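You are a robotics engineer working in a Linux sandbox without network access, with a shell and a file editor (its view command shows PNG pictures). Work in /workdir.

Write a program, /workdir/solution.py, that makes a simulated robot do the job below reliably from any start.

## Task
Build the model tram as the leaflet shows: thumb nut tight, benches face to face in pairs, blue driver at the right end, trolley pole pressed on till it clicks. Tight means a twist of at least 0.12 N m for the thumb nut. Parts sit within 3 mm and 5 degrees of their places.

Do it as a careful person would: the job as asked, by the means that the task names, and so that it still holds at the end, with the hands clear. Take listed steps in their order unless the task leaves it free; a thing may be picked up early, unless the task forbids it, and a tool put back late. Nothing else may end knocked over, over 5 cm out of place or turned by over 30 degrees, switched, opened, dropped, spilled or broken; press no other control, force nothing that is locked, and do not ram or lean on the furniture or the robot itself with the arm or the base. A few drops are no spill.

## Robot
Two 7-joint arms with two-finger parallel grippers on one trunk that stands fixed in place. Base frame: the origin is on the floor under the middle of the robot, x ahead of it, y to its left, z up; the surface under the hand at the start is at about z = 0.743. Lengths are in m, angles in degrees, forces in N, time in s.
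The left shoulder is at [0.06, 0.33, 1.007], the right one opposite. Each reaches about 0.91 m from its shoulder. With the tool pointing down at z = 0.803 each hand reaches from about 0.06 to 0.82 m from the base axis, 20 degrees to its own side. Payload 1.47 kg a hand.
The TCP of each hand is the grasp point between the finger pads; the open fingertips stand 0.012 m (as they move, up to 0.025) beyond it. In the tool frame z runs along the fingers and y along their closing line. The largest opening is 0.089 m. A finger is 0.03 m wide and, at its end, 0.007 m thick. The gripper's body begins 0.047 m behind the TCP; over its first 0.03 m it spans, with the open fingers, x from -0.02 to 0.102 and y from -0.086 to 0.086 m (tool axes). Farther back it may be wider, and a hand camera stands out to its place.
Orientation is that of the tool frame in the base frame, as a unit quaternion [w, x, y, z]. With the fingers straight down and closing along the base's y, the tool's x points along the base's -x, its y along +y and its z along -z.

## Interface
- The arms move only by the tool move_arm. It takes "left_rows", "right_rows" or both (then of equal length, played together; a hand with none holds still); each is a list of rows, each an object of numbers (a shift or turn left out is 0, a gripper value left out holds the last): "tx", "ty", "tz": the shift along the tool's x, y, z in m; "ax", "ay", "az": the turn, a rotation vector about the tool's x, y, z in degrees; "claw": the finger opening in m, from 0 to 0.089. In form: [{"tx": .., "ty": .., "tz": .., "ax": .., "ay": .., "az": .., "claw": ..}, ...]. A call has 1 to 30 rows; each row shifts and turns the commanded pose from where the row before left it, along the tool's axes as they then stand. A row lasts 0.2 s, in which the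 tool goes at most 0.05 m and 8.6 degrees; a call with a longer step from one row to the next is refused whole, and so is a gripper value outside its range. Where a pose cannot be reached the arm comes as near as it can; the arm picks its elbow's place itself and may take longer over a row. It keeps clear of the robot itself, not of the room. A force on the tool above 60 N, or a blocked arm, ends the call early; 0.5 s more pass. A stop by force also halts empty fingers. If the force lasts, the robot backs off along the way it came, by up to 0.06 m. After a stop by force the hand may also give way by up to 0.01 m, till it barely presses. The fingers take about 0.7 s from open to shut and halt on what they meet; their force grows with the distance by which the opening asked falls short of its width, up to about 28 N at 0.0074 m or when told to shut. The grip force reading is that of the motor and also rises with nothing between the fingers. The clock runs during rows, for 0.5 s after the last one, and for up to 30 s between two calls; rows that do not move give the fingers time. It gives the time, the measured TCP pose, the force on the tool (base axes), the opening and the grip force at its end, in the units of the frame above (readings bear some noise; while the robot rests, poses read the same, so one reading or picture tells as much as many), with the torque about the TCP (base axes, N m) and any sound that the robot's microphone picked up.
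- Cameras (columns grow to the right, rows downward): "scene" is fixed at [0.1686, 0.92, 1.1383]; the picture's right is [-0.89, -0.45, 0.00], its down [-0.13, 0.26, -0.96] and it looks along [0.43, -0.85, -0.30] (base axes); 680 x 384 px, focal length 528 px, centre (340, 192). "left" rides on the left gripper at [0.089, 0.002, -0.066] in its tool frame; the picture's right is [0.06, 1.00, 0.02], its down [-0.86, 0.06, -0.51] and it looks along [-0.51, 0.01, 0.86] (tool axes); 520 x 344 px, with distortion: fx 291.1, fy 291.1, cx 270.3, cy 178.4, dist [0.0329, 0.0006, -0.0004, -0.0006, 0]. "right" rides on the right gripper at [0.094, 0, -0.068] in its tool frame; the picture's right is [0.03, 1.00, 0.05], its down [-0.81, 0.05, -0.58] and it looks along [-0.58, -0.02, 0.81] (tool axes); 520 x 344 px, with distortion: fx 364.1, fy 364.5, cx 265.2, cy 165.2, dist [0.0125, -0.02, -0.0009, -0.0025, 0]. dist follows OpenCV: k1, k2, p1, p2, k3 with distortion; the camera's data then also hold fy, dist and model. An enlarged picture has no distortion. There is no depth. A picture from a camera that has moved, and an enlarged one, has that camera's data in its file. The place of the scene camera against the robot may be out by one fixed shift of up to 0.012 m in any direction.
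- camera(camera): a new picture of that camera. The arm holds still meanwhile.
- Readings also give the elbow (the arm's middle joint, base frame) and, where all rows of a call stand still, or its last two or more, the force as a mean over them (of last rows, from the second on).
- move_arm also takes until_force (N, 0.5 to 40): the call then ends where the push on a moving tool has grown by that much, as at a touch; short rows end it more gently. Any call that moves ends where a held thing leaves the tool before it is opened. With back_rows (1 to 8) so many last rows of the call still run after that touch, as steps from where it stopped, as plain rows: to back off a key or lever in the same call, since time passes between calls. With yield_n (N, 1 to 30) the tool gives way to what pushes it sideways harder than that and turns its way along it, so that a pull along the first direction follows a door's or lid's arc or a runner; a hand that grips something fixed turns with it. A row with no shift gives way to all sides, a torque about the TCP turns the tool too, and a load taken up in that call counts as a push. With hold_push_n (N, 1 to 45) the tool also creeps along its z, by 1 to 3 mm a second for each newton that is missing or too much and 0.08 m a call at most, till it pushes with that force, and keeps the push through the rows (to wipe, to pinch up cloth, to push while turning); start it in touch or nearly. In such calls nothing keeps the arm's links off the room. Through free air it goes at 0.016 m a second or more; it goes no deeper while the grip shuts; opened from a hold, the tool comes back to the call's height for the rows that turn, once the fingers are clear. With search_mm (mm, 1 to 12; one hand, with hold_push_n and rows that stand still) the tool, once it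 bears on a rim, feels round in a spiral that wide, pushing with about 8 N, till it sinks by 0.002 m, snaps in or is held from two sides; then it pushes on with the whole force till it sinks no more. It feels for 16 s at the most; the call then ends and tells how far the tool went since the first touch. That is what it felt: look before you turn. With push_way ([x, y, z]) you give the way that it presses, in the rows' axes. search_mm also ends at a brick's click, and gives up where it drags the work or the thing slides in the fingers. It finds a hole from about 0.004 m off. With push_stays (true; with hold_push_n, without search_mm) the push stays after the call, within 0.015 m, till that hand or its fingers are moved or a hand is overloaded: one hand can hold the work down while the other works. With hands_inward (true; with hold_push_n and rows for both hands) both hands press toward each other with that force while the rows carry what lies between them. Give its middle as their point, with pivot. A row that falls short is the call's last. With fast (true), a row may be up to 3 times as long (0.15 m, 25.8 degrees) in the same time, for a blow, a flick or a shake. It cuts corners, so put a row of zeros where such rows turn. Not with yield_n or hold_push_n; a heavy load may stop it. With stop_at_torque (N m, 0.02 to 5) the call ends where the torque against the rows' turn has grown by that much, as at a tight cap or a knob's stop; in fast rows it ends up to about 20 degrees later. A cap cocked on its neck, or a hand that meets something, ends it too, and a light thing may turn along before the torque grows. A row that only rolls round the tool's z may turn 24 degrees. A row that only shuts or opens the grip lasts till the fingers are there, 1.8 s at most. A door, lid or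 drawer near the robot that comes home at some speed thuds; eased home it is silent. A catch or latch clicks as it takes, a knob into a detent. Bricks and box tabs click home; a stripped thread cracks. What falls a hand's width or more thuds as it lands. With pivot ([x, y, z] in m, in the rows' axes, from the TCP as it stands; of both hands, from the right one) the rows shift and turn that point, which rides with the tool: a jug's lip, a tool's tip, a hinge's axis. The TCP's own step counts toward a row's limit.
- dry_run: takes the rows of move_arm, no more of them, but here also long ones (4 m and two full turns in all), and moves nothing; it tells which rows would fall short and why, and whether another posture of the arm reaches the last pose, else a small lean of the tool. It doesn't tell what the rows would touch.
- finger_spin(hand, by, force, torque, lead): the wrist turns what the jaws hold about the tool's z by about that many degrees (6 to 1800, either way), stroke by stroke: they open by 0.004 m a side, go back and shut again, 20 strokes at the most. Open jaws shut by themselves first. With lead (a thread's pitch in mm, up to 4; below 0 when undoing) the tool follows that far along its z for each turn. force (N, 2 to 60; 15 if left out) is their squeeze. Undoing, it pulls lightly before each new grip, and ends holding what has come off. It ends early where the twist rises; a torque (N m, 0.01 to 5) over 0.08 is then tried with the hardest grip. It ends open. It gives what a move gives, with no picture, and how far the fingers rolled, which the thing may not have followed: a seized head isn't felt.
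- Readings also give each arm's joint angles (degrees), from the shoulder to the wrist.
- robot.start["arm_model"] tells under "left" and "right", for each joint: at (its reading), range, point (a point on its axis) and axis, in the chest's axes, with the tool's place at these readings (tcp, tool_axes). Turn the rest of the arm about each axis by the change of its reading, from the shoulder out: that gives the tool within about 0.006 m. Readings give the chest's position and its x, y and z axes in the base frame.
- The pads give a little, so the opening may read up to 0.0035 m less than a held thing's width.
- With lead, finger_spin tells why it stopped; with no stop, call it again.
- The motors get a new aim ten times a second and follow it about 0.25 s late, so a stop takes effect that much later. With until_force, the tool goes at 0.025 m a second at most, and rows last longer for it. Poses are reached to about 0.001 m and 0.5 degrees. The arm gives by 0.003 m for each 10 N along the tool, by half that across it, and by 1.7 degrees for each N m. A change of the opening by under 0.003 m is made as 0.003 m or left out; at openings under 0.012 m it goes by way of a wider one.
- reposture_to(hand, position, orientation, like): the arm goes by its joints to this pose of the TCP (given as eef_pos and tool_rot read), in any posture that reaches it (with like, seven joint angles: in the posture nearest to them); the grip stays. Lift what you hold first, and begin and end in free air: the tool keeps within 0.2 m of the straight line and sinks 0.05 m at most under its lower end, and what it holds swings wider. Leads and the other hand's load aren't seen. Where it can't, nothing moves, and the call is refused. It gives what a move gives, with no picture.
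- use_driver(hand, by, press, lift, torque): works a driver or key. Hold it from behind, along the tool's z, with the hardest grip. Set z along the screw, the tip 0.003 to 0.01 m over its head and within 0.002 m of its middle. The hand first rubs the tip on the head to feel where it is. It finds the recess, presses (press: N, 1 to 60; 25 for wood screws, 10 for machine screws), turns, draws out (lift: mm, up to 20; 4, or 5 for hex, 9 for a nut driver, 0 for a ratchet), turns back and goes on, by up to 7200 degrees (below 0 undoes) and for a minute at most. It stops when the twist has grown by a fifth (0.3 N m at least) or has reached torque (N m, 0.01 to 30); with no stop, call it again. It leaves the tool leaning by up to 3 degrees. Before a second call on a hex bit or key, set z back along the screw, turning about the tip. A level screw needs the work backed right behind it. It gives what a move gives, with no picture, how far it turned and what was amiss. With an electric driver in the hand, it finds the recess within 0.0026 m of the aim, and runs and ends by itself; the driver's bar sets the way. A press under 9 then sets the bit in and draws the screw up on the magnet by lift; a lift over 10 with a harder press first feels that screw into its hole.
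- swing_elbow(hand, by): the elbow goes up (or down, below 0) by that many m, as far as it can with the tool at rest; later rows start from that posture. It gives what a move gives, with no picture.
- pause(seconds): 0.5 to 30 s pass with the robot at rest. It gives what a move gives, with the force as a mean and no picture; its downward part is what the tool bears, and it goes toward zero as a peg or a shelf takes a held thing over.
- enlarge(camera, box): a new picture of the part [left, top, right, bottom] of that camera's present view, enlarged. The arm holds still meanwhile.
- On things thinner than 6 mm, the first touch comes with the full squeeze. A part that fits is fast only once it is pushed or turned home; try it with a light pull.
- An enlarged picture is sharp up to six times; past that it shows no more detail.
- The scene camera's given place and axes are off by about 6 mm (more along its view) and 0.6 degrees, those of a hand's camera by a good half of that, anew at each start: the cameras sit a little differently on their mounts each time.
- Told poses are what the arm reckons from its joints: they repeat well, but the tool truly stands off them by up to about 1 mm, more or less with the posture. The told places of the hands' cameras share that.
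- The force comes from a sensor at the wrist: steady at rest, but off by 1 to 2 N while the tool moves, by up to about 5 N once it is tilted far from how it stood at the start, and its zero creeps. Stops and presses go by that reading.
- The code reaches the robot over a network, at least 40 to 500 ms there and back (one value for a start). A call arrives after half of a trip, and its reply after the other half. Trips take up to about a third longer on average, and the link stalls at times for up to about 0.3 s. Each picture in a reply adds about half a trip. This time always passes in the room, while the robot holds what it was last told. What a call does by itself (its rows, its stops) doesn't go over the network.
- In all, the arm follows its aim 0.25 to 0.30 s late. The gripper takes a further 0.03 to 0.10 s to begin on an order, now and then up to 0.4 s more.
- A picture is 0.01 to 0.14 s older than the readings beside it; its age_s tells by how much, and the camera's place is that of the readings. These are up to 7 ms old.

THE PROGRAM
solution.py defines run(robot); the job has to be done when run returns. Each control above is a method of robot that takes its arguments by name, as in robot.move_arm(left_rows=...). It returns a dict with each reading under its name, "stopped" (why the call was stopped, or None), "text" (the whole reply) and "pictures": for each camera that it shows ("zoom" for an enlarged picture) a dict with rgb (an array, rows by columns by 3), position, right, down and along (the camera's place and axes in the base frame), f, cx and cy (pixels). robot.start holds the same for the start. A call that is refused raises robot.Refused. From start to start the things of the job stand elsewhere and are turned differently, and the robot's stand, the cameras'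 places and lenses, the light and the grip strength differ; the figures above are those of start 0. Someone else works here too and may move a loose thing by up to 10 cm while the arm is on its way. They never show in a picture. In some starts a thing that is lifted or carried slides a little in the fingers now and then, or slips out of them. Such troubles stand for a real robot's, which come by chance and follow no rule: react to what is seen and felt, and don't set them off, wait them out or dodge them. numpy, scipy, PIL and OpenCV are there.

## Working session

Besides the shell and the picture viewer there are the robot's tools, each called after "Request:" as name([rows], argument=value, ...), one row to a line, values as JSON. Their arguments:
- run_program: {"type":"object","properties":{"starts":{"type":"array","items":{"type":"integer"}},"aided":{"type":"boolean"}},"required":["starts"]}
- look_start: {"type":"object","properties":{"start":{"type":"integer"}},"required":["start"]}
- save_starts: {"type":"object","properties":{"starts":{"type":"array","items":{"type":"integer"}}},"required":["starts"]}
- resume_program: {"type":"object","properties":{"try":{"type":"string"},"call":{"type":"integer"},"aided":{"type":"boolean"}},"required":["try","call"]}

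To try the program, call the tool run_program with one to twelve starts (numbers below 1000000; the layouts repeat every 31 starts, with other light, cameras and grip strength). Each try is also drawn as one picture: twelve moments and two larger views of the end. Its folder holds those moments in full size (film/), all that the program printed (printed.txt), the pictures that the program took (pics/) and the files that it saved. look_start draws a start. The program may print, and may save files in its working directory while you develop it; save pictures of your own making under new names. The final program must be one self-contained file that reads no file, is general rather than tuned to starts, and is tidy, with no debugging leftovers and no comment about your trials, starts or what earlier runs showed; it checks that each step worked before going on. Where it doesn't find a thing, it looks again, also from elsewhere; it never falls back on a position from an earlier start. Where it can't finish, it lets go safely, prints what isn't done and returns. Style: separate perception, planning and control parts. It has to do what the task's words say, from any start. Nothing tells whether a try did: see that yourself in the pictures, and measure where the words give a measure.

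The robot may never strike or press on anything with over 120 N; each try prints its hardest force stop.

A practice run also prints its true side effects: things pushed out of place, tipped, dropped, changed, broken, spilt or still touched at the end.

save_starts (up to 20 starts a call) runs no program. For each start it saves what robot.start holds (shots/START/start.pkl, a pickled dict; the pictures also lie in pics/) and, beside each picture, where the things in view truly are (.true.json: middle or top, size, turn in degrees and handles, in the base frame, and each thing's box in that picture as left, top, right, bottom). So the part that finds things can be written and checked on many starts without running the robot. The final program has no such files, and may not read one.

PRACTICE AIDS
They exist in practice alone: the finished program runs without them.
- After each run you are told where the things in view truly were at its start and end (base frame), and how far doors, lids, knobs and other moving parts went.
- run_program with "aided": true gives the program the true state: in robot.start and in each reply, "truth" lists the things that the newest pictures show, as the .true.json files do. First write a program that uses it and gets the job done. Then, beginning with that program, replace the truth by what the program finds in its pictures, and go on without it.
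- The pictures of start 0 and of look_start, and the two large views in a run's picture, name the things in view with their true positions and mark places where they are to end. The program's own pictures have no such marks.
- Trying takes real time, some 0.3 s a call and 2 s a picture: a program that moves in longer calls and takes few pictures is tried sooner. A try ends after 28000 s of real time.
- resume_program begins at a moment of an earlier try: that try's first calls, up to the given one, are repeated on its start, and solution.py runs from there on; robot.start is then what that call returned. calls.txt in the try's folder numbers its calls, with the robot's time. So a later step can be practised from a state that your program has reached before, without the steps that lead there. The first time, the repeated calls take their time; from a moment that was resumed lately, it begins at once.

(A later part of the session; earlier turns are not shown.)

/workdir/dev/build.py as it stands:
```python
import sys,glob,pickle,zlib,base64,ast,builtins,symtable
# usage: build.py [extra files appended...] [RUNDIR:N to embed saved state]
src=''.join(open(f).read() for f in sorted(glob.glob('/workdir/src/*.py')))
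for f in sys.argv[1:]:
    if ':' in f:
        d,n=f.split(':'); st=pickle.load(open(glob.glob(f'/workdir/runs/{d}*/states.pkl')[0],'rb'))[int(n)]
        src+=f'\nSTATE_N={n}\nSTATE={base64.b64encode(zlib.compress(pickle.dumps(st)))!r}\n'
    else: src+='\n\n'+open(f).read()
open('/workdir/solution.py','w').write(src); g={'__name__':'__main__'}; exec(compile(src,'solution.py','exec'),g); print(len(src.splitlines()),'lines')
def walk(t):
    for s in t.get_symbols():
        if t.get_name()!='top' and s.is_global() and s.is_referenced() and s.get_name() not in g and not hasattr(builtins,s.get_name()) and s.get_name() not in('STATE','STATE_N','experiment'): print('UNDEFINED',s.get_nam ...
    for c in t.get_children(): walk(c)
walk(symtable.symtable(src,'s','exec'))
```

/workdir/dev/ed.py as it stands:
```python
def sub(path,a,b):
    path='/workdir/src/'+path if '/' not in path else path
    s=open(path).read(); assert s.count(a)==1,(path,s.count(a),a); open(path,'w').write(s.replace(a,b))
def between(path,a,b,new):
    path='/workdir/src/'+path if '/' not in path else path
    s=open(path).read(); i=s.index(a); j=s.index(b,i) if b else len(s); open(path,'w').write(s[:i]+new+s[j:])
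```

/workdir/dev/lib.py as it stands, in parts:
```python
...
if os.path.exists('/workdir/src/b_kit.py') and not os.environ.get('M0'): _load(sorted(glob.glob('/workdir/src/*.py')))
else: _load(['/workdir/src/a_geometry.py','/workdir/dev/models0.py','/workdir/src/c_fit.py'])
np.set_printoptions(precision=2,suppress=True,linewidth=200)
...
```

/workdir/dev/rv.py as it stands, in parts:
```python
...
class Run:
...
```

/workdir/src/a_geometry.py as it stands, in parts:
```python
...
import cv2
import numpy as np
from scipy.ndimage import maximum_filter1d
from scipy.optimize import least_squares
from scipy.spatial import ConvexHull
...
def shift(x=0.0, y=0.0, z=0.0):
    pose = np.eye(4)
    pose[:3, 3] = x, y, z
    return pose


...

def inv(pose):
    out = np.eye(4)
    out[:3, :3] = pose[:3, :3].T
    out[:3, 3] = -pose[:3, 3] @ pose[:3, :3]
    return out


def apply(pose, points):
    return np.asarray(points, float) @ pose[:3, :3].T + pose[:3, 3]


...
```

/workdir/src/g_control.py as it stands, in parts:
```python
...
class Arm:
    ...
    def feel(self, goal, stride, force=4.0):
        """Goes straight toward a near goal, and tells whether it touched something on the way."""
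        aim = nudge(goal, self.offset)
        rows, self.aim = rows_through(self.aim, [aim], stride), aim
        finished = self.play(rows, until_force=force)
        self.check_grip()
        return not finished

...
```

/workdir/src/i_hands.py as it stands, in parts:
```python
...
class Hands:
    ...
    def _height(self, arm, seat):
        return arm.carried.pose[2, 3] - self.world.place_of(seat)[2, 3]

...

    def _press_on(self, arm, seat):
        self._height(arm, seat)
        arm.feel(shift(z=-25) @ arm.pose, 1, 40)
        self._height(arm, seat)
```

```bash
cd /workdir; cut -c1-190 runs/028_start7/log.txt | head -150
```

```text
[471 0s] PLAN far side left side [459.  30. 777.] cost 0.1 w4 lean 0 seat
[475 909s]     fit _fit_or_forget side q=0.90 n=466 [-0.55 -0.59  0.02 -0.   -0.   -0.12]
[479 916s]   grasp 4.0/4 [0.16 0.   0.26 0.   0.04 0.  ] [ 0.5 -0.2 -0.3]
[483 923s]     fit check_load side q=0.82 n=267 [ 0.09 -0.42 -0.1  -0.01 -0.06 -0.02]
[483 923s]     fit check_load side q=0.89 n=253 [ 1.4  -0.35 -5.59  0.26 -0.97 -0.01]
[483 923s]     fit line_up floor q=0.61 n=167 [ 1.71  0.03 -0.1  -0.   -0.   -1.78]
[486 929s]     fit check_load side q=0.83 n=256 [-0.37  0.23 -0.08 -0.04 -0.16  0.06]
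[486 929s]     fit check_load side q=0.85 n=253 [ 0.49  0.23 -3.73  0.13 -0.81  0.11]
[486 929s]     fit line_up floor q=0.46 n=167 [-0.41 -0.11 -0.09 -0.   -0.    0.31]
[488 932s]     felt True 6.10 above goal; xy [ 0.04 -0.09] F [ 0.  -0.1  0.2]
[489 938s]     slipped in: F [-2.7 -0.4  0.3] at [0.56 1.58 2.84]
[490 940s]     felt True 5.91 above goal; xy [-0.82  0.07] F [-2.2  0.3  0.5]
[490 940s]   HEIGHT far side 0.94 F [-2.2  0.3  0.5] T [-0.06  0.2   0.22] off [0.11 1.38 0.94]
[493 943s]     fit _is_seated floor q=0.70 n=290 [-1.25 -0.25  0.02  0.    0.    1.26]
[493 943s]     fit <genexpr> side q=0.91 n=456 [-0.07 -0.08  0.01 -0.   -0.    0.14]
[493 943s]     fit <genexpr> side q=0.92 n=448 [-0.03 -0.19  0.19 -0.3  -0.14  0.14]
[493 943s] PLAN right cab right cab [ 438. -375.  776.] cost 0.0 w48 lean 0 seat
[499 953s]     fit _fit_or_forget cab q=0.74 n=935 [ 0.07  0.66 -0.27  0.    0.   -0.13]
[503 961s]   grasp 48.0/48 [-0.45  0.    0.62  0.   -0.1   0.  ] [-1.5  1.2  0.7]
[508 966s]     fit check_load cab q=0.83 n=1722 [-0.16  0.3   0.04  0.19 -0.8   0.27]
[508 966s]     fit check_load cab q=0.83 n=1716 [-0.14  0.3   0.01  0.29 -0.86  0.34]
[508 966s]     fit line_up floor q=0.81 n=740 [-0.96 -0.52  0.05 -0.   -0.   -0.22]
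[512 972s]     fit check_load cab q=0.82 n=1719 [-0.    0.23  0.11  0.05 -0.   -0.06]
[512 972s]     fit check_load cab q=0.82 n=1721 [-0.05  0.22  0.16  0.06  0.03 -0.05]
[512 972s]     fit line_up floor q=0.61 n=98 [-0.17  0.22 -0.02  0.    0.    0.03]
[514 976s]     felt True 4.38 above goal; xy [0.47 0.42] F [-1.2  0.9  1. ]
[515 982s]     slipped in: F [-2.   2.4  0.3] at [ 0.47 -0.32  0.32]
[516 983s]     felt True 4.28 above goal; xy [0.59 0.07] F [-1.5  1.5  1.2]
[516 983s]   HEIGHT right cab -0.48 F [-1.5  1.5  1.2] T [-0.1  -0.19  0.01] off [ 0.27  0.37 -0.48]
[519 986s]     fit _is_seated floor q=0.75 n=70 [-0.11  0.42  1.54 -0.   -0.    0.28]
[519 986s]     fit <genexpr> cab q=0.76 n=400 [ 0.48 -0.9  -0.31  0.   -0.    0.41]
[519 986s]     fit <genexpr> cab q=0.76 n=405 [ 0.45 -0.73 -0.36  1.62  0.25  0.44]
[519 986s] PLAN left cab right cab [ 569. -525.  776.] cost 0.0 w48 lean 0 seat
[523 991s]     fit _fit_or_forget cab q=0.74 n=939 [ 0.75  0.22 -0.17  0.   -0.   -0.05]
[527 999s]   grasp 48.0/48 [0.31 0.   0.1  0.   0.1  0.  ] [-1.7  0.9  0.3]
[533 1009s]     fit check_load cab q=0.73 n=574 [ 0.11  0.2   0.38  0.15 -0.4  -0.18]
[533 1009s]     fit check_load cab q=0.73 n=568 [ 0.05  0.18  0.43  0.3  -1.06 -0.35]
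[533 1009s]     fit line_up floor q=0.81 n=253 [ 0.91 -0.8   0.73  0.    0.    0.68]
[537 1015s]     fit check_load cab q=0.65 n=552 [-0.1  -0.39 -0.01  0.13 -0.09  0.54]
[537 1015s]     fit check_load cab q=0.65 n=555 [-0.14 -0.41 -0.01  0.21 -0.37  0.59]
[537 1015s]     fit line_up floor q=0.69 n=32 [-0.05  0.22 -0.01 -0.   -0.   -0.14]
[539 1019s]     felt True 8.30 above goal; xy [-0.46  2.85] F [-2.   3.5  2. ]
[540 1024s]     slipped in: F [-2.6  6.2  3.9] at [ 1.85  0.8  10.07]
[541 1026s]     felt True 6.70 above goal; xy [-1.16  2.22] F [-1.6  3.   1.2]
[541 1026s]   HEIGHT left cab 3.90 F [-1.6  3.   1.2] T [-0.12 -0.22  0.  ] off [2.27 0.6  4.05]
[544 1027s]     fit check_load cab q=0.67 n=570 [-0.29  0.11 -0.16  0.14 -0.03  0.12]
[544 1027s]     fit check_load cab q=0.66 n=529 [-0.22  0.11 -0.32  0.45  0.96 -0.01]
[544 1027s]     fit line_up floor q=0.00 n=0 [ 0.  0.  0. -0.  0. -0.]
[546 1031s]     felt True 6.91 above goal; xy [-1.17  2.23] F [-2.3  3.7  1.1]
[547 1036s]     slipped in: F [-2.8  6.3  2. ] at [1.22 0.4  6.5 ]
[548 1038s]     felt True 6.97 above goal; xy [-1.08  1.91] F [-2.   2.7  0.8]
[548 1038s]   HEIGHT left cab 4.16 F [-2.   2.7  0.8] T [-0.09 -0.24  0.  ] off [1.85 0.5  4.31]
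[551 1039s]     fit check_load cab q=0.67 n=528 [0.18 0.1  0.1  0.07 0.29 0.08]
[551 1039s]     fit check_load cab q=0.67 n=527 [0.23 0.1  0.12 0.18 0.84 0.05]
[551 1039s]     fit line_up floor q=0.00 n=0 [ 0.  0.  0. -0.  0. -0.]
[553 1044s]     felt True 7.80 above goal; xy [-0.69  1.45] F [-2.3  3.3  1.3]
[554 1048s]     slipped in: F [-2.4  4.6  2.1] at [ 1.29 -0.26  7.43]
[555 1050s]     felt True 7.16 above goal; xy [-0.58  2.22] F [-2.4  4.7  1.9]
[555 1050s]   HEIGHT left cab 4.35 F [-2.4  4.7  1.9] T [-0.01 -0.19  0.  ] off [ 1.83 -0.11  4.52]
[558 1051s]     fit check_load cab q=0.68 n=513 [-0.26 -0.08 -0.18  0.14  0.11 -0.2 ]
[558 1051s]     fit check_load cab q=0.67 n=485 [ 1.67  0.11 -2.18 -0.04  2.53 -1.12]
[558 1051s]     fit line_up floor q=0.00 n=0 [ 0.66 -0.52  0.04  0.    0.    0.12]
[560 1056s]     felt True 3.41 above goal; xy [-0.35 -0.87] F [-1.8  1.4  1.3]
[561 1062s]     slipped in: F [-2.   2.3  4.9] at [ 1.27 -0.5   4.08]
[562 1063s]     felt True 6.55 above goal; xy [0.14 0.96] F [-1.6  0.9  1.4]
[562 1063s]   HEIGHT left cab 3.73 F [-1.6  0.9  1.4] T [-0.1  -0.21  0.  ] off [ 0.34 -0.15  3.88]
[563 1064s] SETBACK the left cab does not go in 1
[566 1074s]     felt True 3.44 above goal; xy [0.37 0.15] F [-1.6  0.8  1.1]
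[566 1074s]     note cab [ 480. -120.  777.] 60 [-0.   -0.    1.02]
[577 1088s]     note cab [ 635. -114.  831.] -80 [ 0. -0.  1.]
[582 1088s] PLAN left cab left cab [ 480. -120.  777.] cost 0.0 w48 lean 0 seat
[588 1108s]     fit _fit_or_forget cab q=0.48 n=22 [-1.09 -2.54  0.02 -0.    0.    2.02]
[588 1108s] SETBACK the cab is not where it was 1
[605 1138s]     note cab [ 481. -119.  777.] 61 [-0.  0.  1.]
[608 1138s] PLAN left cab left cab [ 481. -119.  777.] cost 2.7 w48 lean 0 [461. -40. 749.]
[614 1161s]     fit _fit_or_forget cab q=0.70 n=893 [ 0.64  0.2  -0.31 -0.    0.    0.07]
[618 1169s]   grasp 48.0/48 [-0.51  0.    0.97  0.    0.13  0.  ] [ 0.  -0.1 -0.5]
[623 1179s]     fit check_load cab q=0.73 n=884 [-0.72 -0.36  0.12 -0.29 -0.8   0.17]
[623 1179s]     fit check_load cab q=0.73 n=881 [-0.87 -0.37  0.3  -0.49 -0.73  0.15]
[625 1183s]     felt True 4.67 above goal; xy [ 0.2  -0.69] F [ 0.5 -0.5 -0.6]
[625 1183s]     note cab [460. -41. 777.] -150 [0. 0. 1.]
[627 1186s] PLAN left cab left cab [460. -41. 777.] cost 2.4 w48 lean 0 [461. -40. 749.]
[631 1196s]     fit _fit_or_forget cab q=0.68 n=913 [-0.76  0.07 -0.23  0.   -0.    0.13]
[635 1204s]   grasp 48.0/48 [0.27 0.   1.09 0.   0.11 0.  ] [ 0.  -0.3 -0.4]
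[639 1207s]     fit check_load cab q=0.72 n=891 [-0.07 -0.21  0.06 -0.17 -0.83  0.06]
[639 1207s]     fit check_load cab q=0.72 n=888 [-0.12 -0.21  0.13 -0.33 -0.83  0.01]
[641 1212s]     felt True 5.02 above goal; xy [-0.3  -0.34] F [ 0.6  0.  -0.1]
[641 1212s]     note cab [459. -40. 777.] -150 [0. 0. 1.]
[643 1214s] PLAN left cab left cab [459. -40. 777.] cost 2.4 w48 lean 0 [461. -40. 749.]
[647 1224s]     fit _fit_or_forget cab q=0.68 n=910 [-0.23 -0.53 -0.22  0.   -0.    0.26]
[651 1232s]   grasp 48.0/48 [ 0.14  0.   -0.22  0.    0.22  0.  ] [ 0.6 -0.2 -0.2]
[655 1235s]     fit check_load cab q=0.74 n=886 [-0.41 -0.75  0.14 -0.19 -0.87  0.01]
[655 1235s]     fit check_load cab q=0.74 n=880 [-0.54 -0.76  0.3  -0.3  -0.82 -0.06]
[657 1240s]     felt True 4.95 above goal; xy [ 0.08 -0.52] F [ 0.3 -0.2 -0.1]
[657 1240s]     note cab [460. -40. 777.] -150 [0. 0. 1.]
[659 1242s] PLAN left cab left cab [460. -40. 777.] cost 2.4 w48 lean 0 [461. -40. 749.]
[663 1252s]     fit _fit_or_forget cab q=0.67 n=894 [-0.77  0.28 -0.24  0.   -0.   -0.15]
[667 1260s]   grasp 48.0/48 [0.48 0.   0.3  0.   0.25 0.  ] [ 0.3 -0.2 -0.4]
[671 1263s]     fit check_load cab q=0.74 n=934 [-0.05  0.01  0.17  0.16 -1.03  0.08]
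[671 1263s]     fit check_load cab q=0.75 n=932 [-0.58 -0.08  0.83 -0.07 -0.71  0.01]
[673 1268s]     felt True 4.81 above goal; xy [0.34 0.33] F [0.2 0.1 0.1]
[673 1268s]     note cab [460. -40. 777.] -150 [0. 0. 1.]
[675 1270s] PLAN left cab left cab [460. -40. 777.] cost 2.4 w48 lean 0 [461. -40. 749.]
[679 1280s]     fit _fit_or_forget cab q=0.68 n=915 [ 0.05 -0.3  -0.21  0.   -0.    0.01]
[683 1287s]   grasp 48.0/48 [-0.14  0.   -0.53  0.   -0.34  0.  ] [ 0.1 -0.3 -0.2]
[687 1291s]     fit check_load cab q=0.73 n=927 [ 0.16 -0.15  0.24 -0.02 -0.71  0.09]
[687 1291s]     fit check_load cab q=0.73 n=890 [ 0.09 -0.18  0.32 -0.21 -0.7   0.02]
[689 1295s]     felt True 4.66 above goal; xy [-0.04  0.2 ] F [ 0.3 -0.3  0.2]
[689 1295s]     note cab [460. -40. 777.] -150 [0. 0. 1.]
[691 1298s] PLAN left cab left cab [460. -40. 777.] cost 2.4 w48 lean 0 [461. -40. 749.]
[695 1307s]     fit _fit_or_forget cab q=0.68 n=907 [-0.18 -0.24 -0.22  0.   -0.    0.2 ]
[699 1315s]   grasp 48.0/48 [ 0.27  0.   -0.22  0.    0.11  0.  ] [ 0.2 -0.3 -0.6]
[703 1318s]     fit check_load cab q=0.73 n=886 [-0.19 -0.36  0.03 -0.19 -0.77  0.16]
[703 1318s]     fit check_load cab q=0.73 n=891 [-0.16 -0.35 -0.01 -0.32 -0.82  0.14]
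[705 1323s]     felt True 4.77 above goal; xy [-0.17  0.11] F [ 0.4 -0.3  0. ]
[705 1323s]     note cab [460. -40. 777.] -150 [0. 0. 1.]
[707 1326s] PLAN left cab left cab [460. -40. 777.] cost 2.4 w48 lean 0 [461. -40. 749.]
[711 1335s]     fit _fit_or_forget cab q=0.67 n=913 [-0.66 -0.06 -0.22  0.   -0.    0.3 ]
[715 1342s]   grasp 48.0/48 [-0.11  0.    0.79  0.   -0.09  0.  ] [ 0.2 -0.4 -0.4]
[719 1346s]     fit check_load cab q=0.73 n=892 [-0.34 -0.5   0.11 -0.29 -0.92  0.13]
[719 1346s]     fit check_load cab q=0.75 n=887 [-0.47 -0.5   0.28 -0.52 -0.86  0.08]
[721 1350s]     felt True 4.57 above goal; xy [ 0.72 -0.15] F [ 0.5 -0.2  0.1]
[721 1350s]     note cab [461. -40. 777.] -150 [0. 0. 1.]
[723 1353s] PLAN left cab left cab [461. -40. 777.] cost 2.4 w48 lean 0 [461. -40. 749.]
[727 1363s]     fit _fit_or_forget cab q=0.69 n=899 [-0.82  0.14 -0.19  0.   -0.   -0.21]
[731 1370s]   grasp 48.0/48 [-0.08  0.   -0.55  0.    0.28  0.  ] [ 0.3 -0.2 -0.2]
[735 1374s]     fit check_load cab q=0.73 n=895 [-0.34 -0.25  0.15 -0.1  -0.87  0.09]
[735 1374s]     fit check_load cab q=0.74 n=890 [-0.49 -0.26  0.33 -0.15 -0.83  0.11]
[737 1378s]     felt True 4.76 above goal; xy [-0.01 -0.33] F [ 0.4 -0.1  0.2]
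[737 1378s]     note cab [460. -40. 777.] -150 [0. 0. 1.]
[739 1381s] PLAN left cab left cab [460. -40. 777.] cost 2.4 w48 lean 0 [461. -40. 749.]
[743 1395s]     fit _fit_or_forget cab q=0.74 n=717 [-1.71 -0.29 -0.33 -0.    0.    0.03]
[747 1403s]   grasp 48.0/48 [-0.26  0.    0.19  0.   -0.28  0.  ] [ 0.4 -0.3 -0.2]
[751 1406s]     fit check_load cab q=0.77 n=754 [-0.4  -0.16  0.11 -0.24 -0.82 -0.16]
[751 1406s]     fit check_load cab q=0.78 n=744 [-0.37 -0.15  0.08 -0.43 -0.95 -0.36]
[753 1411s]     felt True 4.75 above goal; xy [-0.8  -0.65] F [ 0.1 -0.4 -0.2]
[753 1411s]     note cab [460. -41. 777.] -150 [0. 0. 1.]
[755 1414s] PLAN left cab left cab [460. -41. 777.] cost 2.4 w48 lean 0 [461. -40. 749.]
[759 1423s]     fit _fit_or_forget cab q=0.73 n=762 [ 1.09  0.95 -0.37 -0.    0.   -0.01]
[763 1431s]   grasp 48.0/48 [-0.23  0.   -0.57  0.    0.14  0.  ] [ 0.5 -0.2 -0.4]
[767 1434s]     fit check_load cab q=0.77 n=751 [-0.67 -0.5   0.23 -0.09 -0.99 -0.26]
[767 1434s]     fit check_load cab q=0.78 n=750 [-0.76 -0.5   0.31 -0.19 -1.01 -0.38]
[769 1439s]     felt True 4.38 above goal; xy [-0.04 -0.13] F [ 0.4 -0.2 -0.2]
[769 1439s]     note cab [460. -40. 777.] -150 [0. 0. 1.]
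[771 1441s] PLAN left cab left cab [460. -40. 777.] cost 2.4 w48 lean 0 [461. -40. 749.]
[775 1455s]     fit _fit_or_forget cab q=0.68 n=902 [ 1.92  0.19 -0.19  0.   -0.   -0.2 ]
[779 1463s]   grasp 48.0/48 [ 0.34  0.    0.25  0.   -0.06  0.  ] [ 0.3  0.  -0.2]
[783 1466s]     fit check_load cab q=0.73 n=887 [-0.35 -0.65  0.07 -0.02 -0.82 -0.11]
[783 1466s]     fit check_load cab q=0.73 n=886 [-0.39 -0.66  0.11 -0.04 -0.85 -0.14]
[785 1471s]     felt True 4.96 above goal; xy [-0.28 -0.31] F [ 0.7 -0.2  0.1]
```

View /workdir/runs/028_start7/film.png

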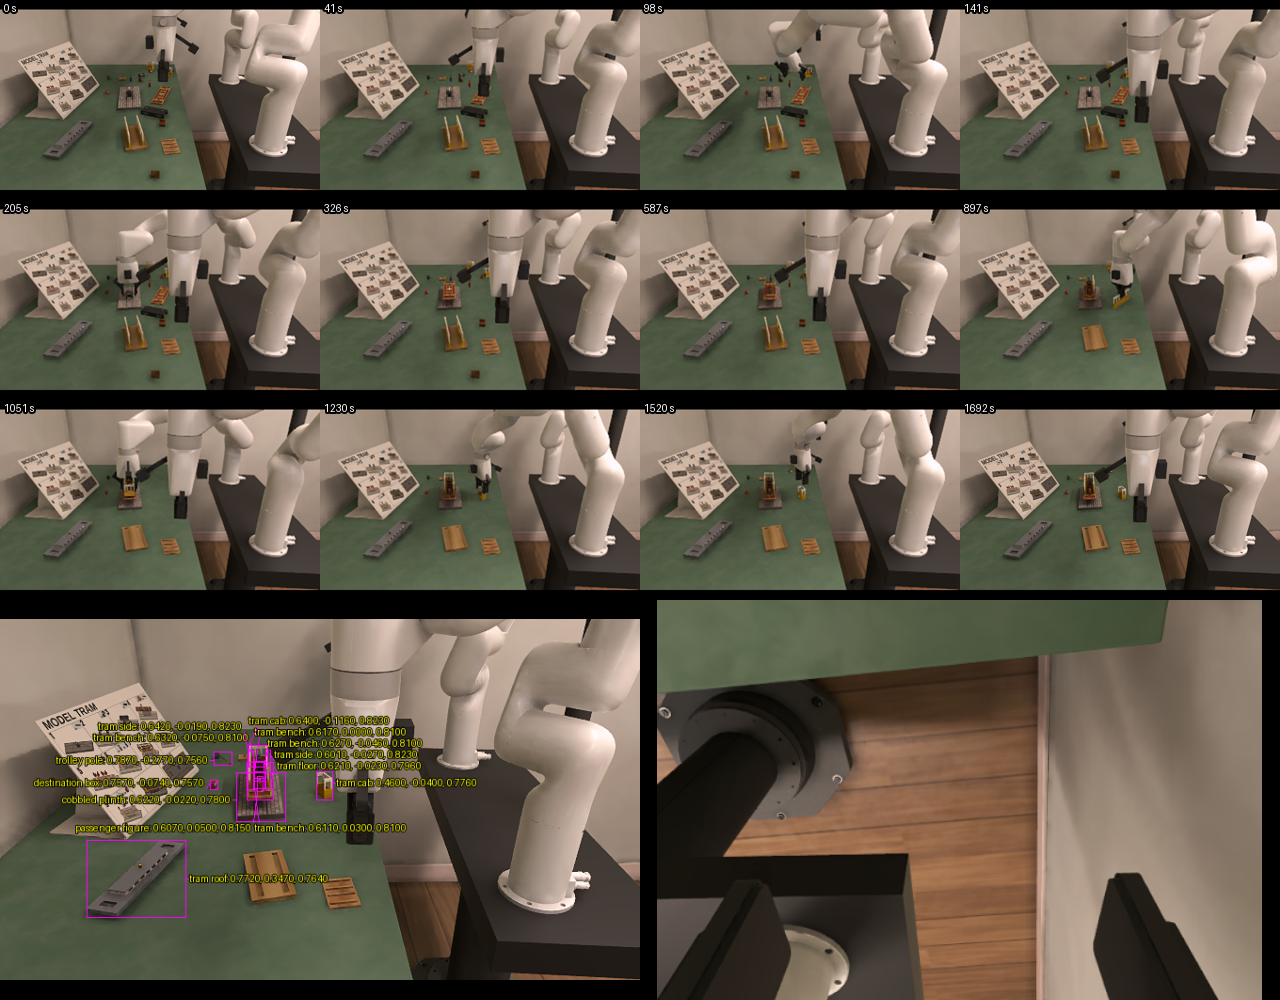

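```bash
cd /workdir/dev && python3 -c "
from rv import *
R=Run('028')
for n,d in R.meta.items():
    if n<600: print(n,d['tag'],np.linalg.det(d['state']['model']['floor'][1][:3,:3])-1, end=' | ')
"
```

```text
475 locate -0.00017363236847334207 | 483 line_up -0.00017363236847334207 | 486 line_up -0.0005208066660568056 | 493 check_seated -0.0005208066660568056 | 499 locate -0.0015616064206849245 | 507 line_up -0.0015616064206849245 | 508 line_up -0.0015616064206849245 | 511 line_up -0.004677507226371613 | 512 line_up -0.004677507226371613 | 519 check_seated -0.013966986797082637 | 523 locate -0.013966986797082637 | 532 line_up -0.013966986797082637 | 533 line_up -0.013966986797082637 | 536 line_up -0.041318454864653464 | 537 line_up -0.041318454864653464 | 543 line_up -0.11890425993079279 | 544 line_up -0.11890425993079279 | 550 line_up -0.11890425993079279 | 551 line_up -0.11890425993079279 | 557 line_up -0.11890425993079279 | 558 line_up -0.11890425993079279 | 572 find_model -0.11890425993079279 | 576 scan -0.315979205705622 | 577 scan -0.315979205705622 | 578 scan -0.315979205705622 | 579 scan -0.315979205705622 | 580 scan -0.315979205705622 | 581 scan -0.315979205705622 | 582 scan -0.315979205705622 | 588 locate -0.315979205705622 | 594 find_model -0.315979205705622 | 597 find_model -0.315979205705622 | 
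```

```bash
cd /workdir/dev && python3 - <<'E'
from ed import *
between('a_geometry.py','def inv(pose):','def apply(pose','')
sub('a_geometry.py','import numpy as np\n','import numpy as np\nfrom numpy.linalg import inv\n')
between('i_hands.py','    def _press_on(',None,'''    def _press_on(self, arm, seat):
        self._height(arm, seat)
        arm.feel(shift(z=-25) @ arm.pose, 1, 40)
        print(arm.text)
        self._height(arm, seat)
''')
E
cd .. && python3 dev/build.py dev/log.py 025_start7:469
```

```text
2394 lines
```

Request:
resume_program(try="025_start7", call=469, aided=true)

```text
start 7: the program ran to its end; ended at 1344 s after 269 calls; force stops 0; side effects: none; picture: runs/029_start7/film.png
truly, at the start (base frame, m): cobbled plinth middle [0.623, -0.021, 0.78], turned -79.0 degrees; wheelset middle [0.61, -0.36, 0.759], turned 125.0 degrees; wheelset middle [0.425, -0.472, 0.759], turned -81.0 degrees; tram truck middle [0.483, 0.136, 0.761], turned -18.0 degrees; tram floor middle [0.462, -0.069, 0.752], turned 80.0 degrees; tram bench middle [0.442, 0.234, 0.763], turned 89.0 degrees; tram bench middle [0.601, -0.266, 0.763], turned -142.0 degrees; tram bench middle [0.48, -0.342, 0.763], turned 11.0 degrees; tram bench middle [0.445, 0.514, 0.763], turned -92.0 degrees; driver figure middle [0.663, -0.269, 0.768], turned -105.0 degrees; passenger figure middle [0.539, -0.187, 0.768], turned -116.0 degrees; tram side middle [0.52, 0.32, 0.78], turned -72.0 degrees; tram side middle [0.562, 0.334, 0.78], turned 108.0 degrees; tram cab middle [0.439, -0.375, 0.776], turned -61.0 degrees; tram cab middle [0.571, -0.525, 0.776], turned -117.0 degrees; tram roof middle [0.772, 0.347, 0.764], turned 81.0 degrees
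truly, at the end (base frame, m): cobbled plinth middle [0.621, -0.02, 0.78], turned -78.0 degrees; wheelset middle [0.617, 0.012, 0.776], turned 102.0 degrees; tram truck middle [0.621, -0.02, 0.785], turned -78.0 degrees; tram floor middle [0.621, -0.021, 0.796], turned 102.0 degrees; tram bench middle [0.61, 0.032, 0.81], turned -78.0 degrees; passenger figure middle [0.607, 0.052, 0.815], turned -91.0 degrees; tram side middle [0.6, -0.025, 0.823], turned -78.0 degrees; tram side middle [0.642, -0.016, 0.823], turned 102.0 degrees; tram cab middle [0.602, 0.072, 0.823], turned 102.0 degrees; tram roof middle [0.621, -0.022, 0.861], turned -78.0 degrees; destination box middle [0.602, 0.071, 0.862], turned 102.0 degrees; destination box middle [0.641, -0.114, 0.862], turned 102.0 degrees; trolley pole middle [0.615, 0.004, 0.893], turned -77.0 degrees; wheel rest middle [0.406, 0.37, 0.753], turned -77.0 degrees; wall holder middle [0.541, 0.327, 0.753], turned -72.0 degrees
Setback: the model is not where it was
time_s: 1335.2
left_eef_pos: [0.6236, -0.027, 0.8928]
left_tool_rot: [-0.005, 0.777, -0.63, 0.0]
left_ft_force: [-4.7, 3.9, 25.7]
left_ft_torque: [0.13, 0.27, -0.01]
left_opening: 0.024
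left_grip_force: 28.2
left_joint angles: [15.1, 48.1, 30.3, 64.0, -23.6, 73.6, -34.7]
left_elbow: [0.2932, 0.24, 1.1692]
right_eef_pos: [0.3788, -0.5144, 0.9768]
right_tool_rot: [-0.002, 1.0, -0.001, -0.002]
right_ft_force: [-1.5, 0.7, 0.3]
right_ft_torque: [-0.1, -0.24, 0.0]
right_opening: 0.012
right_grip_force: 0.0
right_joint angles: [2.8, -22.7, -29.4, 134.7, -11.8, 66.0, -19.7]
right_elbow: [-0.009, -0.3587, 1.295]
left joints allow a turn about the tool's z of: [150.0, -230.0]
chest position: [-0.0007, 0.0001, 1.007]
chest axes: [[1.0, 0.0, 0.0007], [0.0, 1.0, -0.0001], [-0.0007, 0.0001, 1.0]]
heard: snap
The tram is built.
```

```bash
cd /workdir; grep -v "check_load" runs/029_start7/log.txt | sed 's/  */ /g' | cut -c1-140 | tail -n +22
```

```text
[519 985s] fit _is_seated floor q=0.87 n=269 [ 0.54 -0.35 -0.2 -0. -0. -0.09]
[519 985s] fit <genexpr> cab q=0.81 n=825 [-0.08 0.37 -0.65 0. 0. 0.08]
[519 985s] fit <genexpr> cab q=0.84 n=827 [-0.09 0.44 -0.59 0.42 0.04 0.06]
[519 985s] PLAN left cab right cab [ 569. -525. 776.] cost 0.0 w48 lean 0 seat
[523 991s] fit _fit_or_forget cab q=0.74 n=930 [ 0.53 0.01 -0.19 0. -0. 0.04]
[527 998s] grasp 48.0/48 [ 0.25 0. 0.32 0. -0. 0. ] [-1.3 1.2 0.8]
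[533 1008s] fit line_up floor q=0.88 n=712 [0.57 0.06 0.07 0. 0. 0.06]
[537 1014s] fit line_up floor q=0.89 n=522 [ 0.24 0.2 -0.07 -0. 0. 0.05]
[539 1018s] felt True 6.21 above goal; xy [-0.04 0.81] F [-1.6 1.4 1.3]
[540 1023s] slipped in: F [-1.6 -0.4 0.2] at [-0.35 0.15 1.9 ]
[541 1025s] felt True 4.60 above goal; xy [ 0.07 -0.01] F [-1.4 0.5 1.1]
[541 1025s] HEIGHT left cab -0.40 F [-1.4 0.5 1.1] T [-0.16 -0.24 -0.01] off [-0.16 -0.08 -0.4 ]
[544 1028s] fit _is_seated floor q=0.85 n=273 [-0.02 -0.02 -0.03 0. -0. 0.12]
[544 1028s] fit <genexpr> cab q=0.75 n=825 [ 0.06 -0.18 -0.66 -0. 0. 0.15]
[544 1028s] fit <genexpr> cab q=0.79 n=825 [ 0.03 -0.27 -0.55 -0.65 0.07 -0.05]
[544 1028s] PLAN roof left roof [771. 347. 764.] cost 1.2 w56 lean 0 seat
[550 1039s] fit _fit_or_forget roof q=0.91 n=643 [ 0.79 -0.07 -0.13 0. -0. 0.14]
[554 1046s] grasp 56.0/56 [0.09 0. 0.12 0. 0.16 0. ] [ 0.5 -0.2 0. ]
[558 1054s] fit line_up floor q=0.34 n=12 [-4.71 -0.73 -0.19 -0. 0. 2.17]
[558 1054s] SETBACK the model is not where it was 1
[561 1066s] felt True 4.48 above goal; xy [0.28 1.21] F [ 0.3 -0.1 -0.5]
[561 1066s] note roof [720. 281. 764.] 60 [-0. 0. 1.]
[579 1096s] PLAN roof left roof [720. 281. 764.] cost 0.1 w56 lean 0 seat
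[583 1100s] fit _fit_or_forget roof q=0.93 n=644 [ 0.75 0.48 -0.09 0. -0. -0.04]
[587 1108s] grasp 56.0/56 [ 0.18 0. 0.52 0. -0.08 0. ] [ 0.9 -0.1 -0.4]
[591 1115s] fit line_up floor q=0.64 n=38 [ 1.16 0.66 -0.15 -0. -0. 0.17]
[594 1119s] fit line_up floor q=0.00 n=0 [ 0. 0. 0. -0. 0. 0.]
[596 1123s] felt True 1.84 above goal; xy [ 0.34 -0.35] F [ 0.2 -0.4 -0.2]
[597 1126s] slipped in: F [ 0.4 -0.3 -1.4] at [-0.51 -0.59 -0.83]
[598 1128s] felt True 2.96 above goal; xy [-0.51 -0.1 ] F [ 0.1 -0.3 0.2]
[598 1128s] HEIGHT roof -2.03 F [ 0.1 -0.3 0.2] T [ 0. 0.04 -0.01] off [ 0.02 -0.45 -2.03]
[601 1130s] fit _is_seated floor q=0.00 n=0 [ 0. 0. 0. -0. 0. 0.]
[601 1130s] fit <genexpr> roof q=0.82 n=646 [-0.35 -0.33 -1.29 -0. -0. 0.09]
[601 1130s] fit <genexpr> roof q=0.85 n=648 [-0.39 -0.33 -1.36 -0.1 -0.51 0.1 ]
[601 1130s] PLAN right destination box right box [ 560. -448. 756.] cost 0.0 w26 lean 0 seat
[607 1141s] fit _fit_or_forget box q=0.92 n=858 [-0.98 0.43 -0. 0. 0. -0.04]
[611 1148s] grasp 26.0/26 [-0.65 0. 0.36 0. -0.29 0. ] [-1.4 0.4 0.9]
[616 1153s] fit line_up roof q=0.70 n=558 [-1.59 -0.54 -1.27 0. 0. 0.14]
[620 1157s] fit line_up roof q=0.82 n=574 [-0.02 0.43 -0.49 0. 0. -0.04]
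[622 1162s] felt True 4.31 above goal; xy [0.3 0.2] F [-1.4 0.5 1.4]
[623 1168s] slipped in: F [-1.4 0.4 0.5] at [0.63 0.01 0.42]
[624 1169s] felt True 4.52 above goal; xy [ 0.05 -0.33] F [-1.4 0.5 1.5]
[624 1169s] HEIGHT right destination box -0.48 F [-1.4 0.5 1.5] T [-0.07 -0.2 -0.01] off [ 0.4 0.12 -0.48]
[627 1172s] fit _is_seated roof q=0.67 n=322 [ 0.87 -1.31 -0.75 0. 0. -0.2 ]
[627 1172s] fit <genexpr> box q=0.95 n=443 [ 0.01 0.07 0.48 -0. -0. 0.33]
[627 1172s] fit <genexpr> box q=0.97 n=445 [ 0.08 -0.1 0.6 -0.84 -0.54 0.13]
[627 1172s] PLAN left destination box right box [758. -73. 757.] cost 9.8 w26 lean 15 [ 600. -280. 749.]
[631 1178s] fit _fit_or_forget box q=0.91 n=726 [-1.87 -0.37 -0.07 -0. 0. -0.11]
[635 1185s] grasp 26.0/26 [-0.43 0. 0.15 0. -0.06 0. ] [-1.7 0.5 0.8]
[641 1195s] felt True 4.64 above goal; xy [-0.02 -0.09] F [-1.6 0.3 1.2]
[641 1195s] note box [ 600. -280. 757.] -30 [0. 0. 1.]
[643 1198s] PLAN left destination box right box [ 600. -280. 757.] cost 0.0 w26 lean 0 seat
[647 1201s] fit _fit_or_forget box q=0.90 n=815 [ 0.14 -0.29 -0.01 0. 0. 0.15]
[651 1208s] grasp 26.0/26 [-0.39 0. 0. 0. 0.28 0. ] [-1.9 0.3 1.1]
[656 1215s] fit line_up roof q=0.82 n=595 [ 0.47 -0.18 0.22 -0. -0. -0.02]
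[660 1220s] fit line_up roof q=0.74 n=256 [ 0.03 0.37 -0.04 -0. -0. 0. ]
[662 1224s] felt True 5.13 above goal; xy [ 0.83 -0.43] F [-1.6 0. 1.3]
[663 1230s] slipped in: F [-1.3 0.2 0.6] at [ 0.62 -0.39 0.95]
[664 1231s] felt True 4.94 above goal; xy [-0.74 0.67] F [-1.4 0.1 1.6]
[664 1231s] HEIGHT left destination box -0.05 F [-1.4 0.1 1.6] T [-0.06 -0.21 0. ] off [-0.49 -0.36 -0.05]
[667 1234s] fit _is_seated roof q=0.62 n=324 [-0.52 0.6 -0.17 -0. 0. -0.16]
[667 1234s] fit <genexpr> box q=0.98 n=444 [-0.31 0.02 0.54 0. 0. 0.15]
[667 1234s] fit <genexpr> box q=0.99 n=444 [-0.34 0.15 0.67 0.4 0.1 0.14]
[674 1245s] fit _fit_or_forget pole q=0.68 n=1027 [-1.46 -1.47 0.69 1.23 0.98 0.19]
[674 1245s] PLAN trolley pole right pole [ 786. -276. 757.] cost 12.9 w2.3 lean 36 handover
[678 1250s] fit _fit_or_forget pole q=0.82 n=370 [-0.14 -0.36 -0.05 -0. 0. -0.01]
[682 1257s] grasp 4.0/2.3 [-0.59 0. 0.27 -0. -0.28 -0. ] [-0.2 0.4 3.1]
[696 1280s] grasp 24.0/24 [ 0.53 0. 0.12 0. -0.01 0. ] [0.3 0.3 0.6]
[707 1300s] fit line_up roof q=0.78 n=536 [ 0.57 1.11 0.21 -0. 0. -0.13]
[711 1304s] fit line_up roof q=0.77 n=459 [ 0.2 -0.35 0.24 0. 0. 0.13]
[713 1307s] settled [ 0.11 -0.36 0.19 0.12 -0.04 -0.12] offset [-1.1 -0.66 -1.65 0.41 0.53 -0.39]
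[714 1309s] felt True 11.69 above goal; xy [-0.19 -0.36] F [ 0.2 -0.2 -0.7]
[714 1309s] HEIGHT trolley pole 6.71 F [ 0.2 -0.2 -0.7] T [0.06 0.03 0. ] off [ 0.26 -0.22 6.71]
[717 1310s] fit line_up roof q=0.78 n=463 [-0.05 -0.19 0.06 -0. 0. 0.01]
[719 1314s] settled [ 0.36 -0.04 -0.03 -0. 0.39 -0.01] offset [-0.1 -0.66 -0.32 -0.02 -0.08 0.09]
[720 1316s] felt True 11.27 above goal; xy [ 0.26 -0.04] F [ 0.2 -0.1 -0.4]
[720 1316s] HEIGHT trolley pole 6.29 F [ 0.2 -0.1 -0.4] T [0.07 0.06 0. ] off [0.01 0.03 6.29]
[723 1317s] fit line_up roof q=0.72 n=458 [ 0.25 -0.2 -0.27 -0. 0. -0.07]
[725 1320s] settled [-0.24 -0.15 0.11 -0.05 -0.18 0.15] offset [-0.15 0.53 -0.54 0.11 0.24 0.03]
[726 1322s] felt True 11.81 above goal; xy [-0.04 0.65] F [ 0.2 -0.2 0.1]
[726 1322s] HEIGHT trolley pole 6.80 F [ 0.2 -0.2 0.1] T [0.02 0.05 0. ] off [0.6 0.16 6.8 ]
[729 1323s] fit line_up roof q=0.78 n=457 [ 0.06 0.2 0.16 0. 0. -0.02]
[731 1327s] settled [-0.65 -0.71 -0.28 -0.07 0.27 0.09] offset [ 0.29 0.1 -0.26 0.03 0.02 -0.07]
[732 1330s] felt True 5.42 above goal; xy [ 0.25 -0.71] F [ 0.4 -0.3 0.7]
[732 1330s] HEIGHT trolley pole 0.41 F [ 0.4 -0.3 0.7] T [0.05 0.04 0.01] off [-0.44 -0.05 0.41]
[732 1330s] HEIGHT trolley pole 0.41 F [ 0.4 -0.3 0.7] T [0.05 0.04 0.01] off [-0.44 -0.05 0.41]
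[733 1335s] felt False 20.60 above goal; xy [ 1.4 -0.7] F [-4.7 3.9 25.7]
[733 1335s] HEIGHT trolley pole -4.05 F [-4.7 3.9 25.7] T [ 0.13 0.27 -0.01] off [ 0.85 1.6 -4.05]
[736 1339s] fit _is_seated roof q=0.90 n=258 [ 0.34 -1.09 0.38 -0. -0. 0.52]
[736 1339s] fit <genexpr> pole q=0.70 n=353 [-0.48 0.22 -0.4 0. 0. 0.48]
[736 1339s] fit <genexpr> pole q=0.73 n=354 [-0.56 0.56 -0.39 2.97 1.09 0.92]
[738 1344s] END real 468 cpu 15
```

View /workdir/runs/029_start7/film.png

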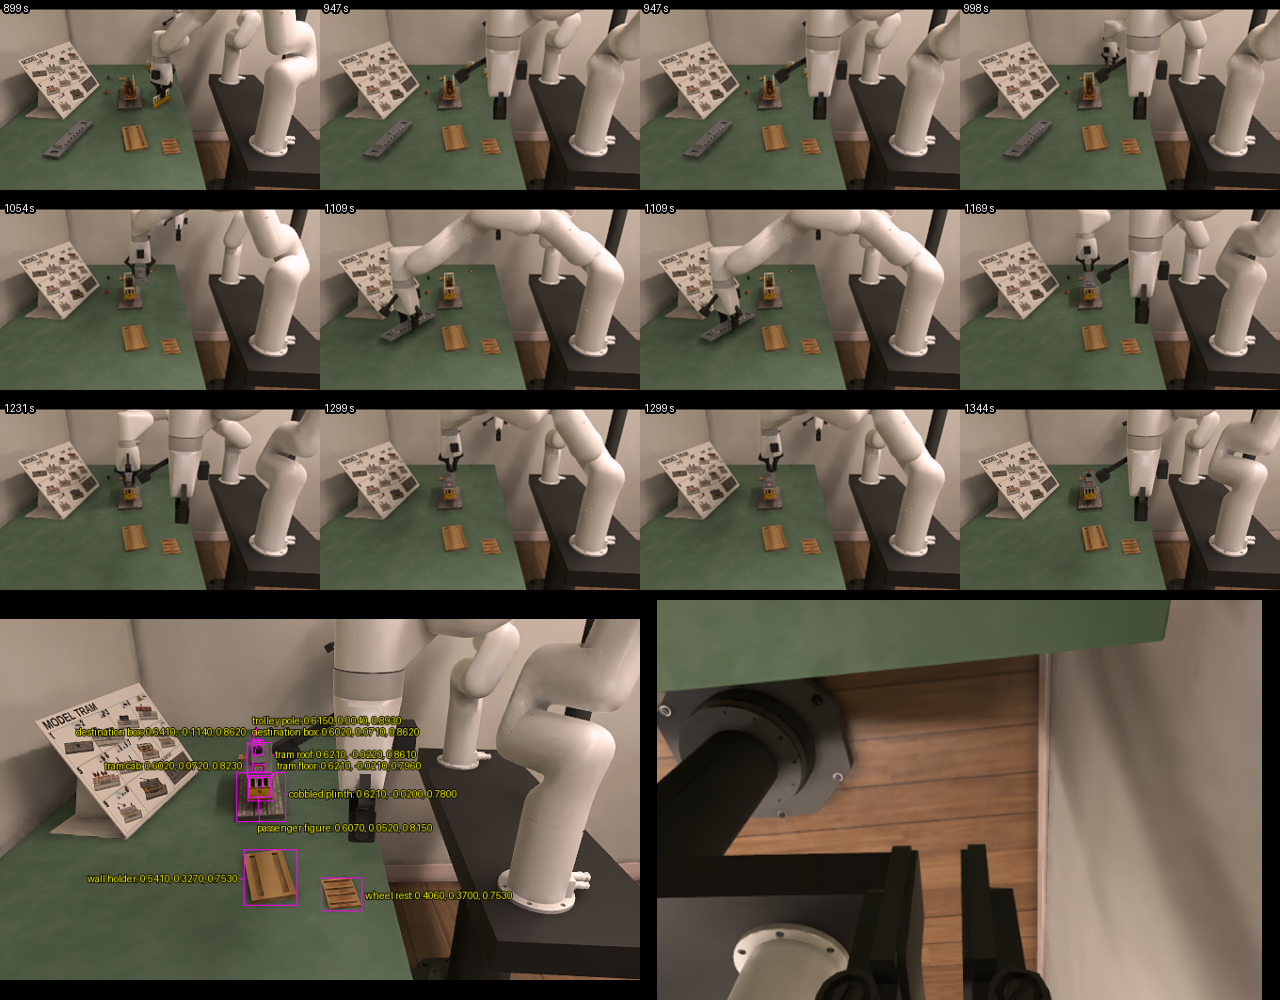

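```bash
cd /workdir/dev && python3 rv.py 029 558 591 594 601 616 707 711 736 667 && grep -h spun ../runs/027_start3/log.txt | sed 's/  */ /g' | head -4 | cut -c1-150; grep -n "enlarge" ../runs/029_start7/calls.txt | tail -14 | tr '\n' ' '; head -3 ../runs/029_start7/calls.txt
```

```text
[300 520s] spun [461.3 118.8 819.1] 19.5 [-1.8 1.3 5.8] [0.7 0.5 5.4] [0. 0.08 0.01] -109.7 None
[306 531s] spun [460.1 119.3 817.8] 20.8 [-1.8 1.3 5.8] [-2. 0.2 6.2] [0. 0.07 0.01] -109.8 None
[312 543s] spun [462. 119.7 817.6] 20.8 [-1.8 1.6 6. ] [0.9 0.1 3.3] [0.06 0.07 0.01] -109.7 None
[318 554s] spun [461.2 119.3 817.1] 19.2 [-1.9 1.5 6.1] [1.1 0.1 5.5] [ 0.07 0.15 -0.01] -109.7 None
684:684 1258.7 s enlarge 691:691 1273.1 s enlarge 692:692 1273.3 s enlarge 706:706 1300.6 s enlarge 707:707 1300.8 s enlarge 710:710 1304.0 s enlarge 711:711 1304.2 s enlarge 716:716 1310.2 s enlarge 717:717 1310.4 s enlarge 722:722 1316.7 s enlarge 723:723 1316.9 s enlarge 728:728 1323.2 s enlarge 729:729 1323.4 s enlarge 736:736 1339.0 s enlarge 1 0.1 s dry_run
2 6.4 s move_arm
3 7.3 s move_arm
```

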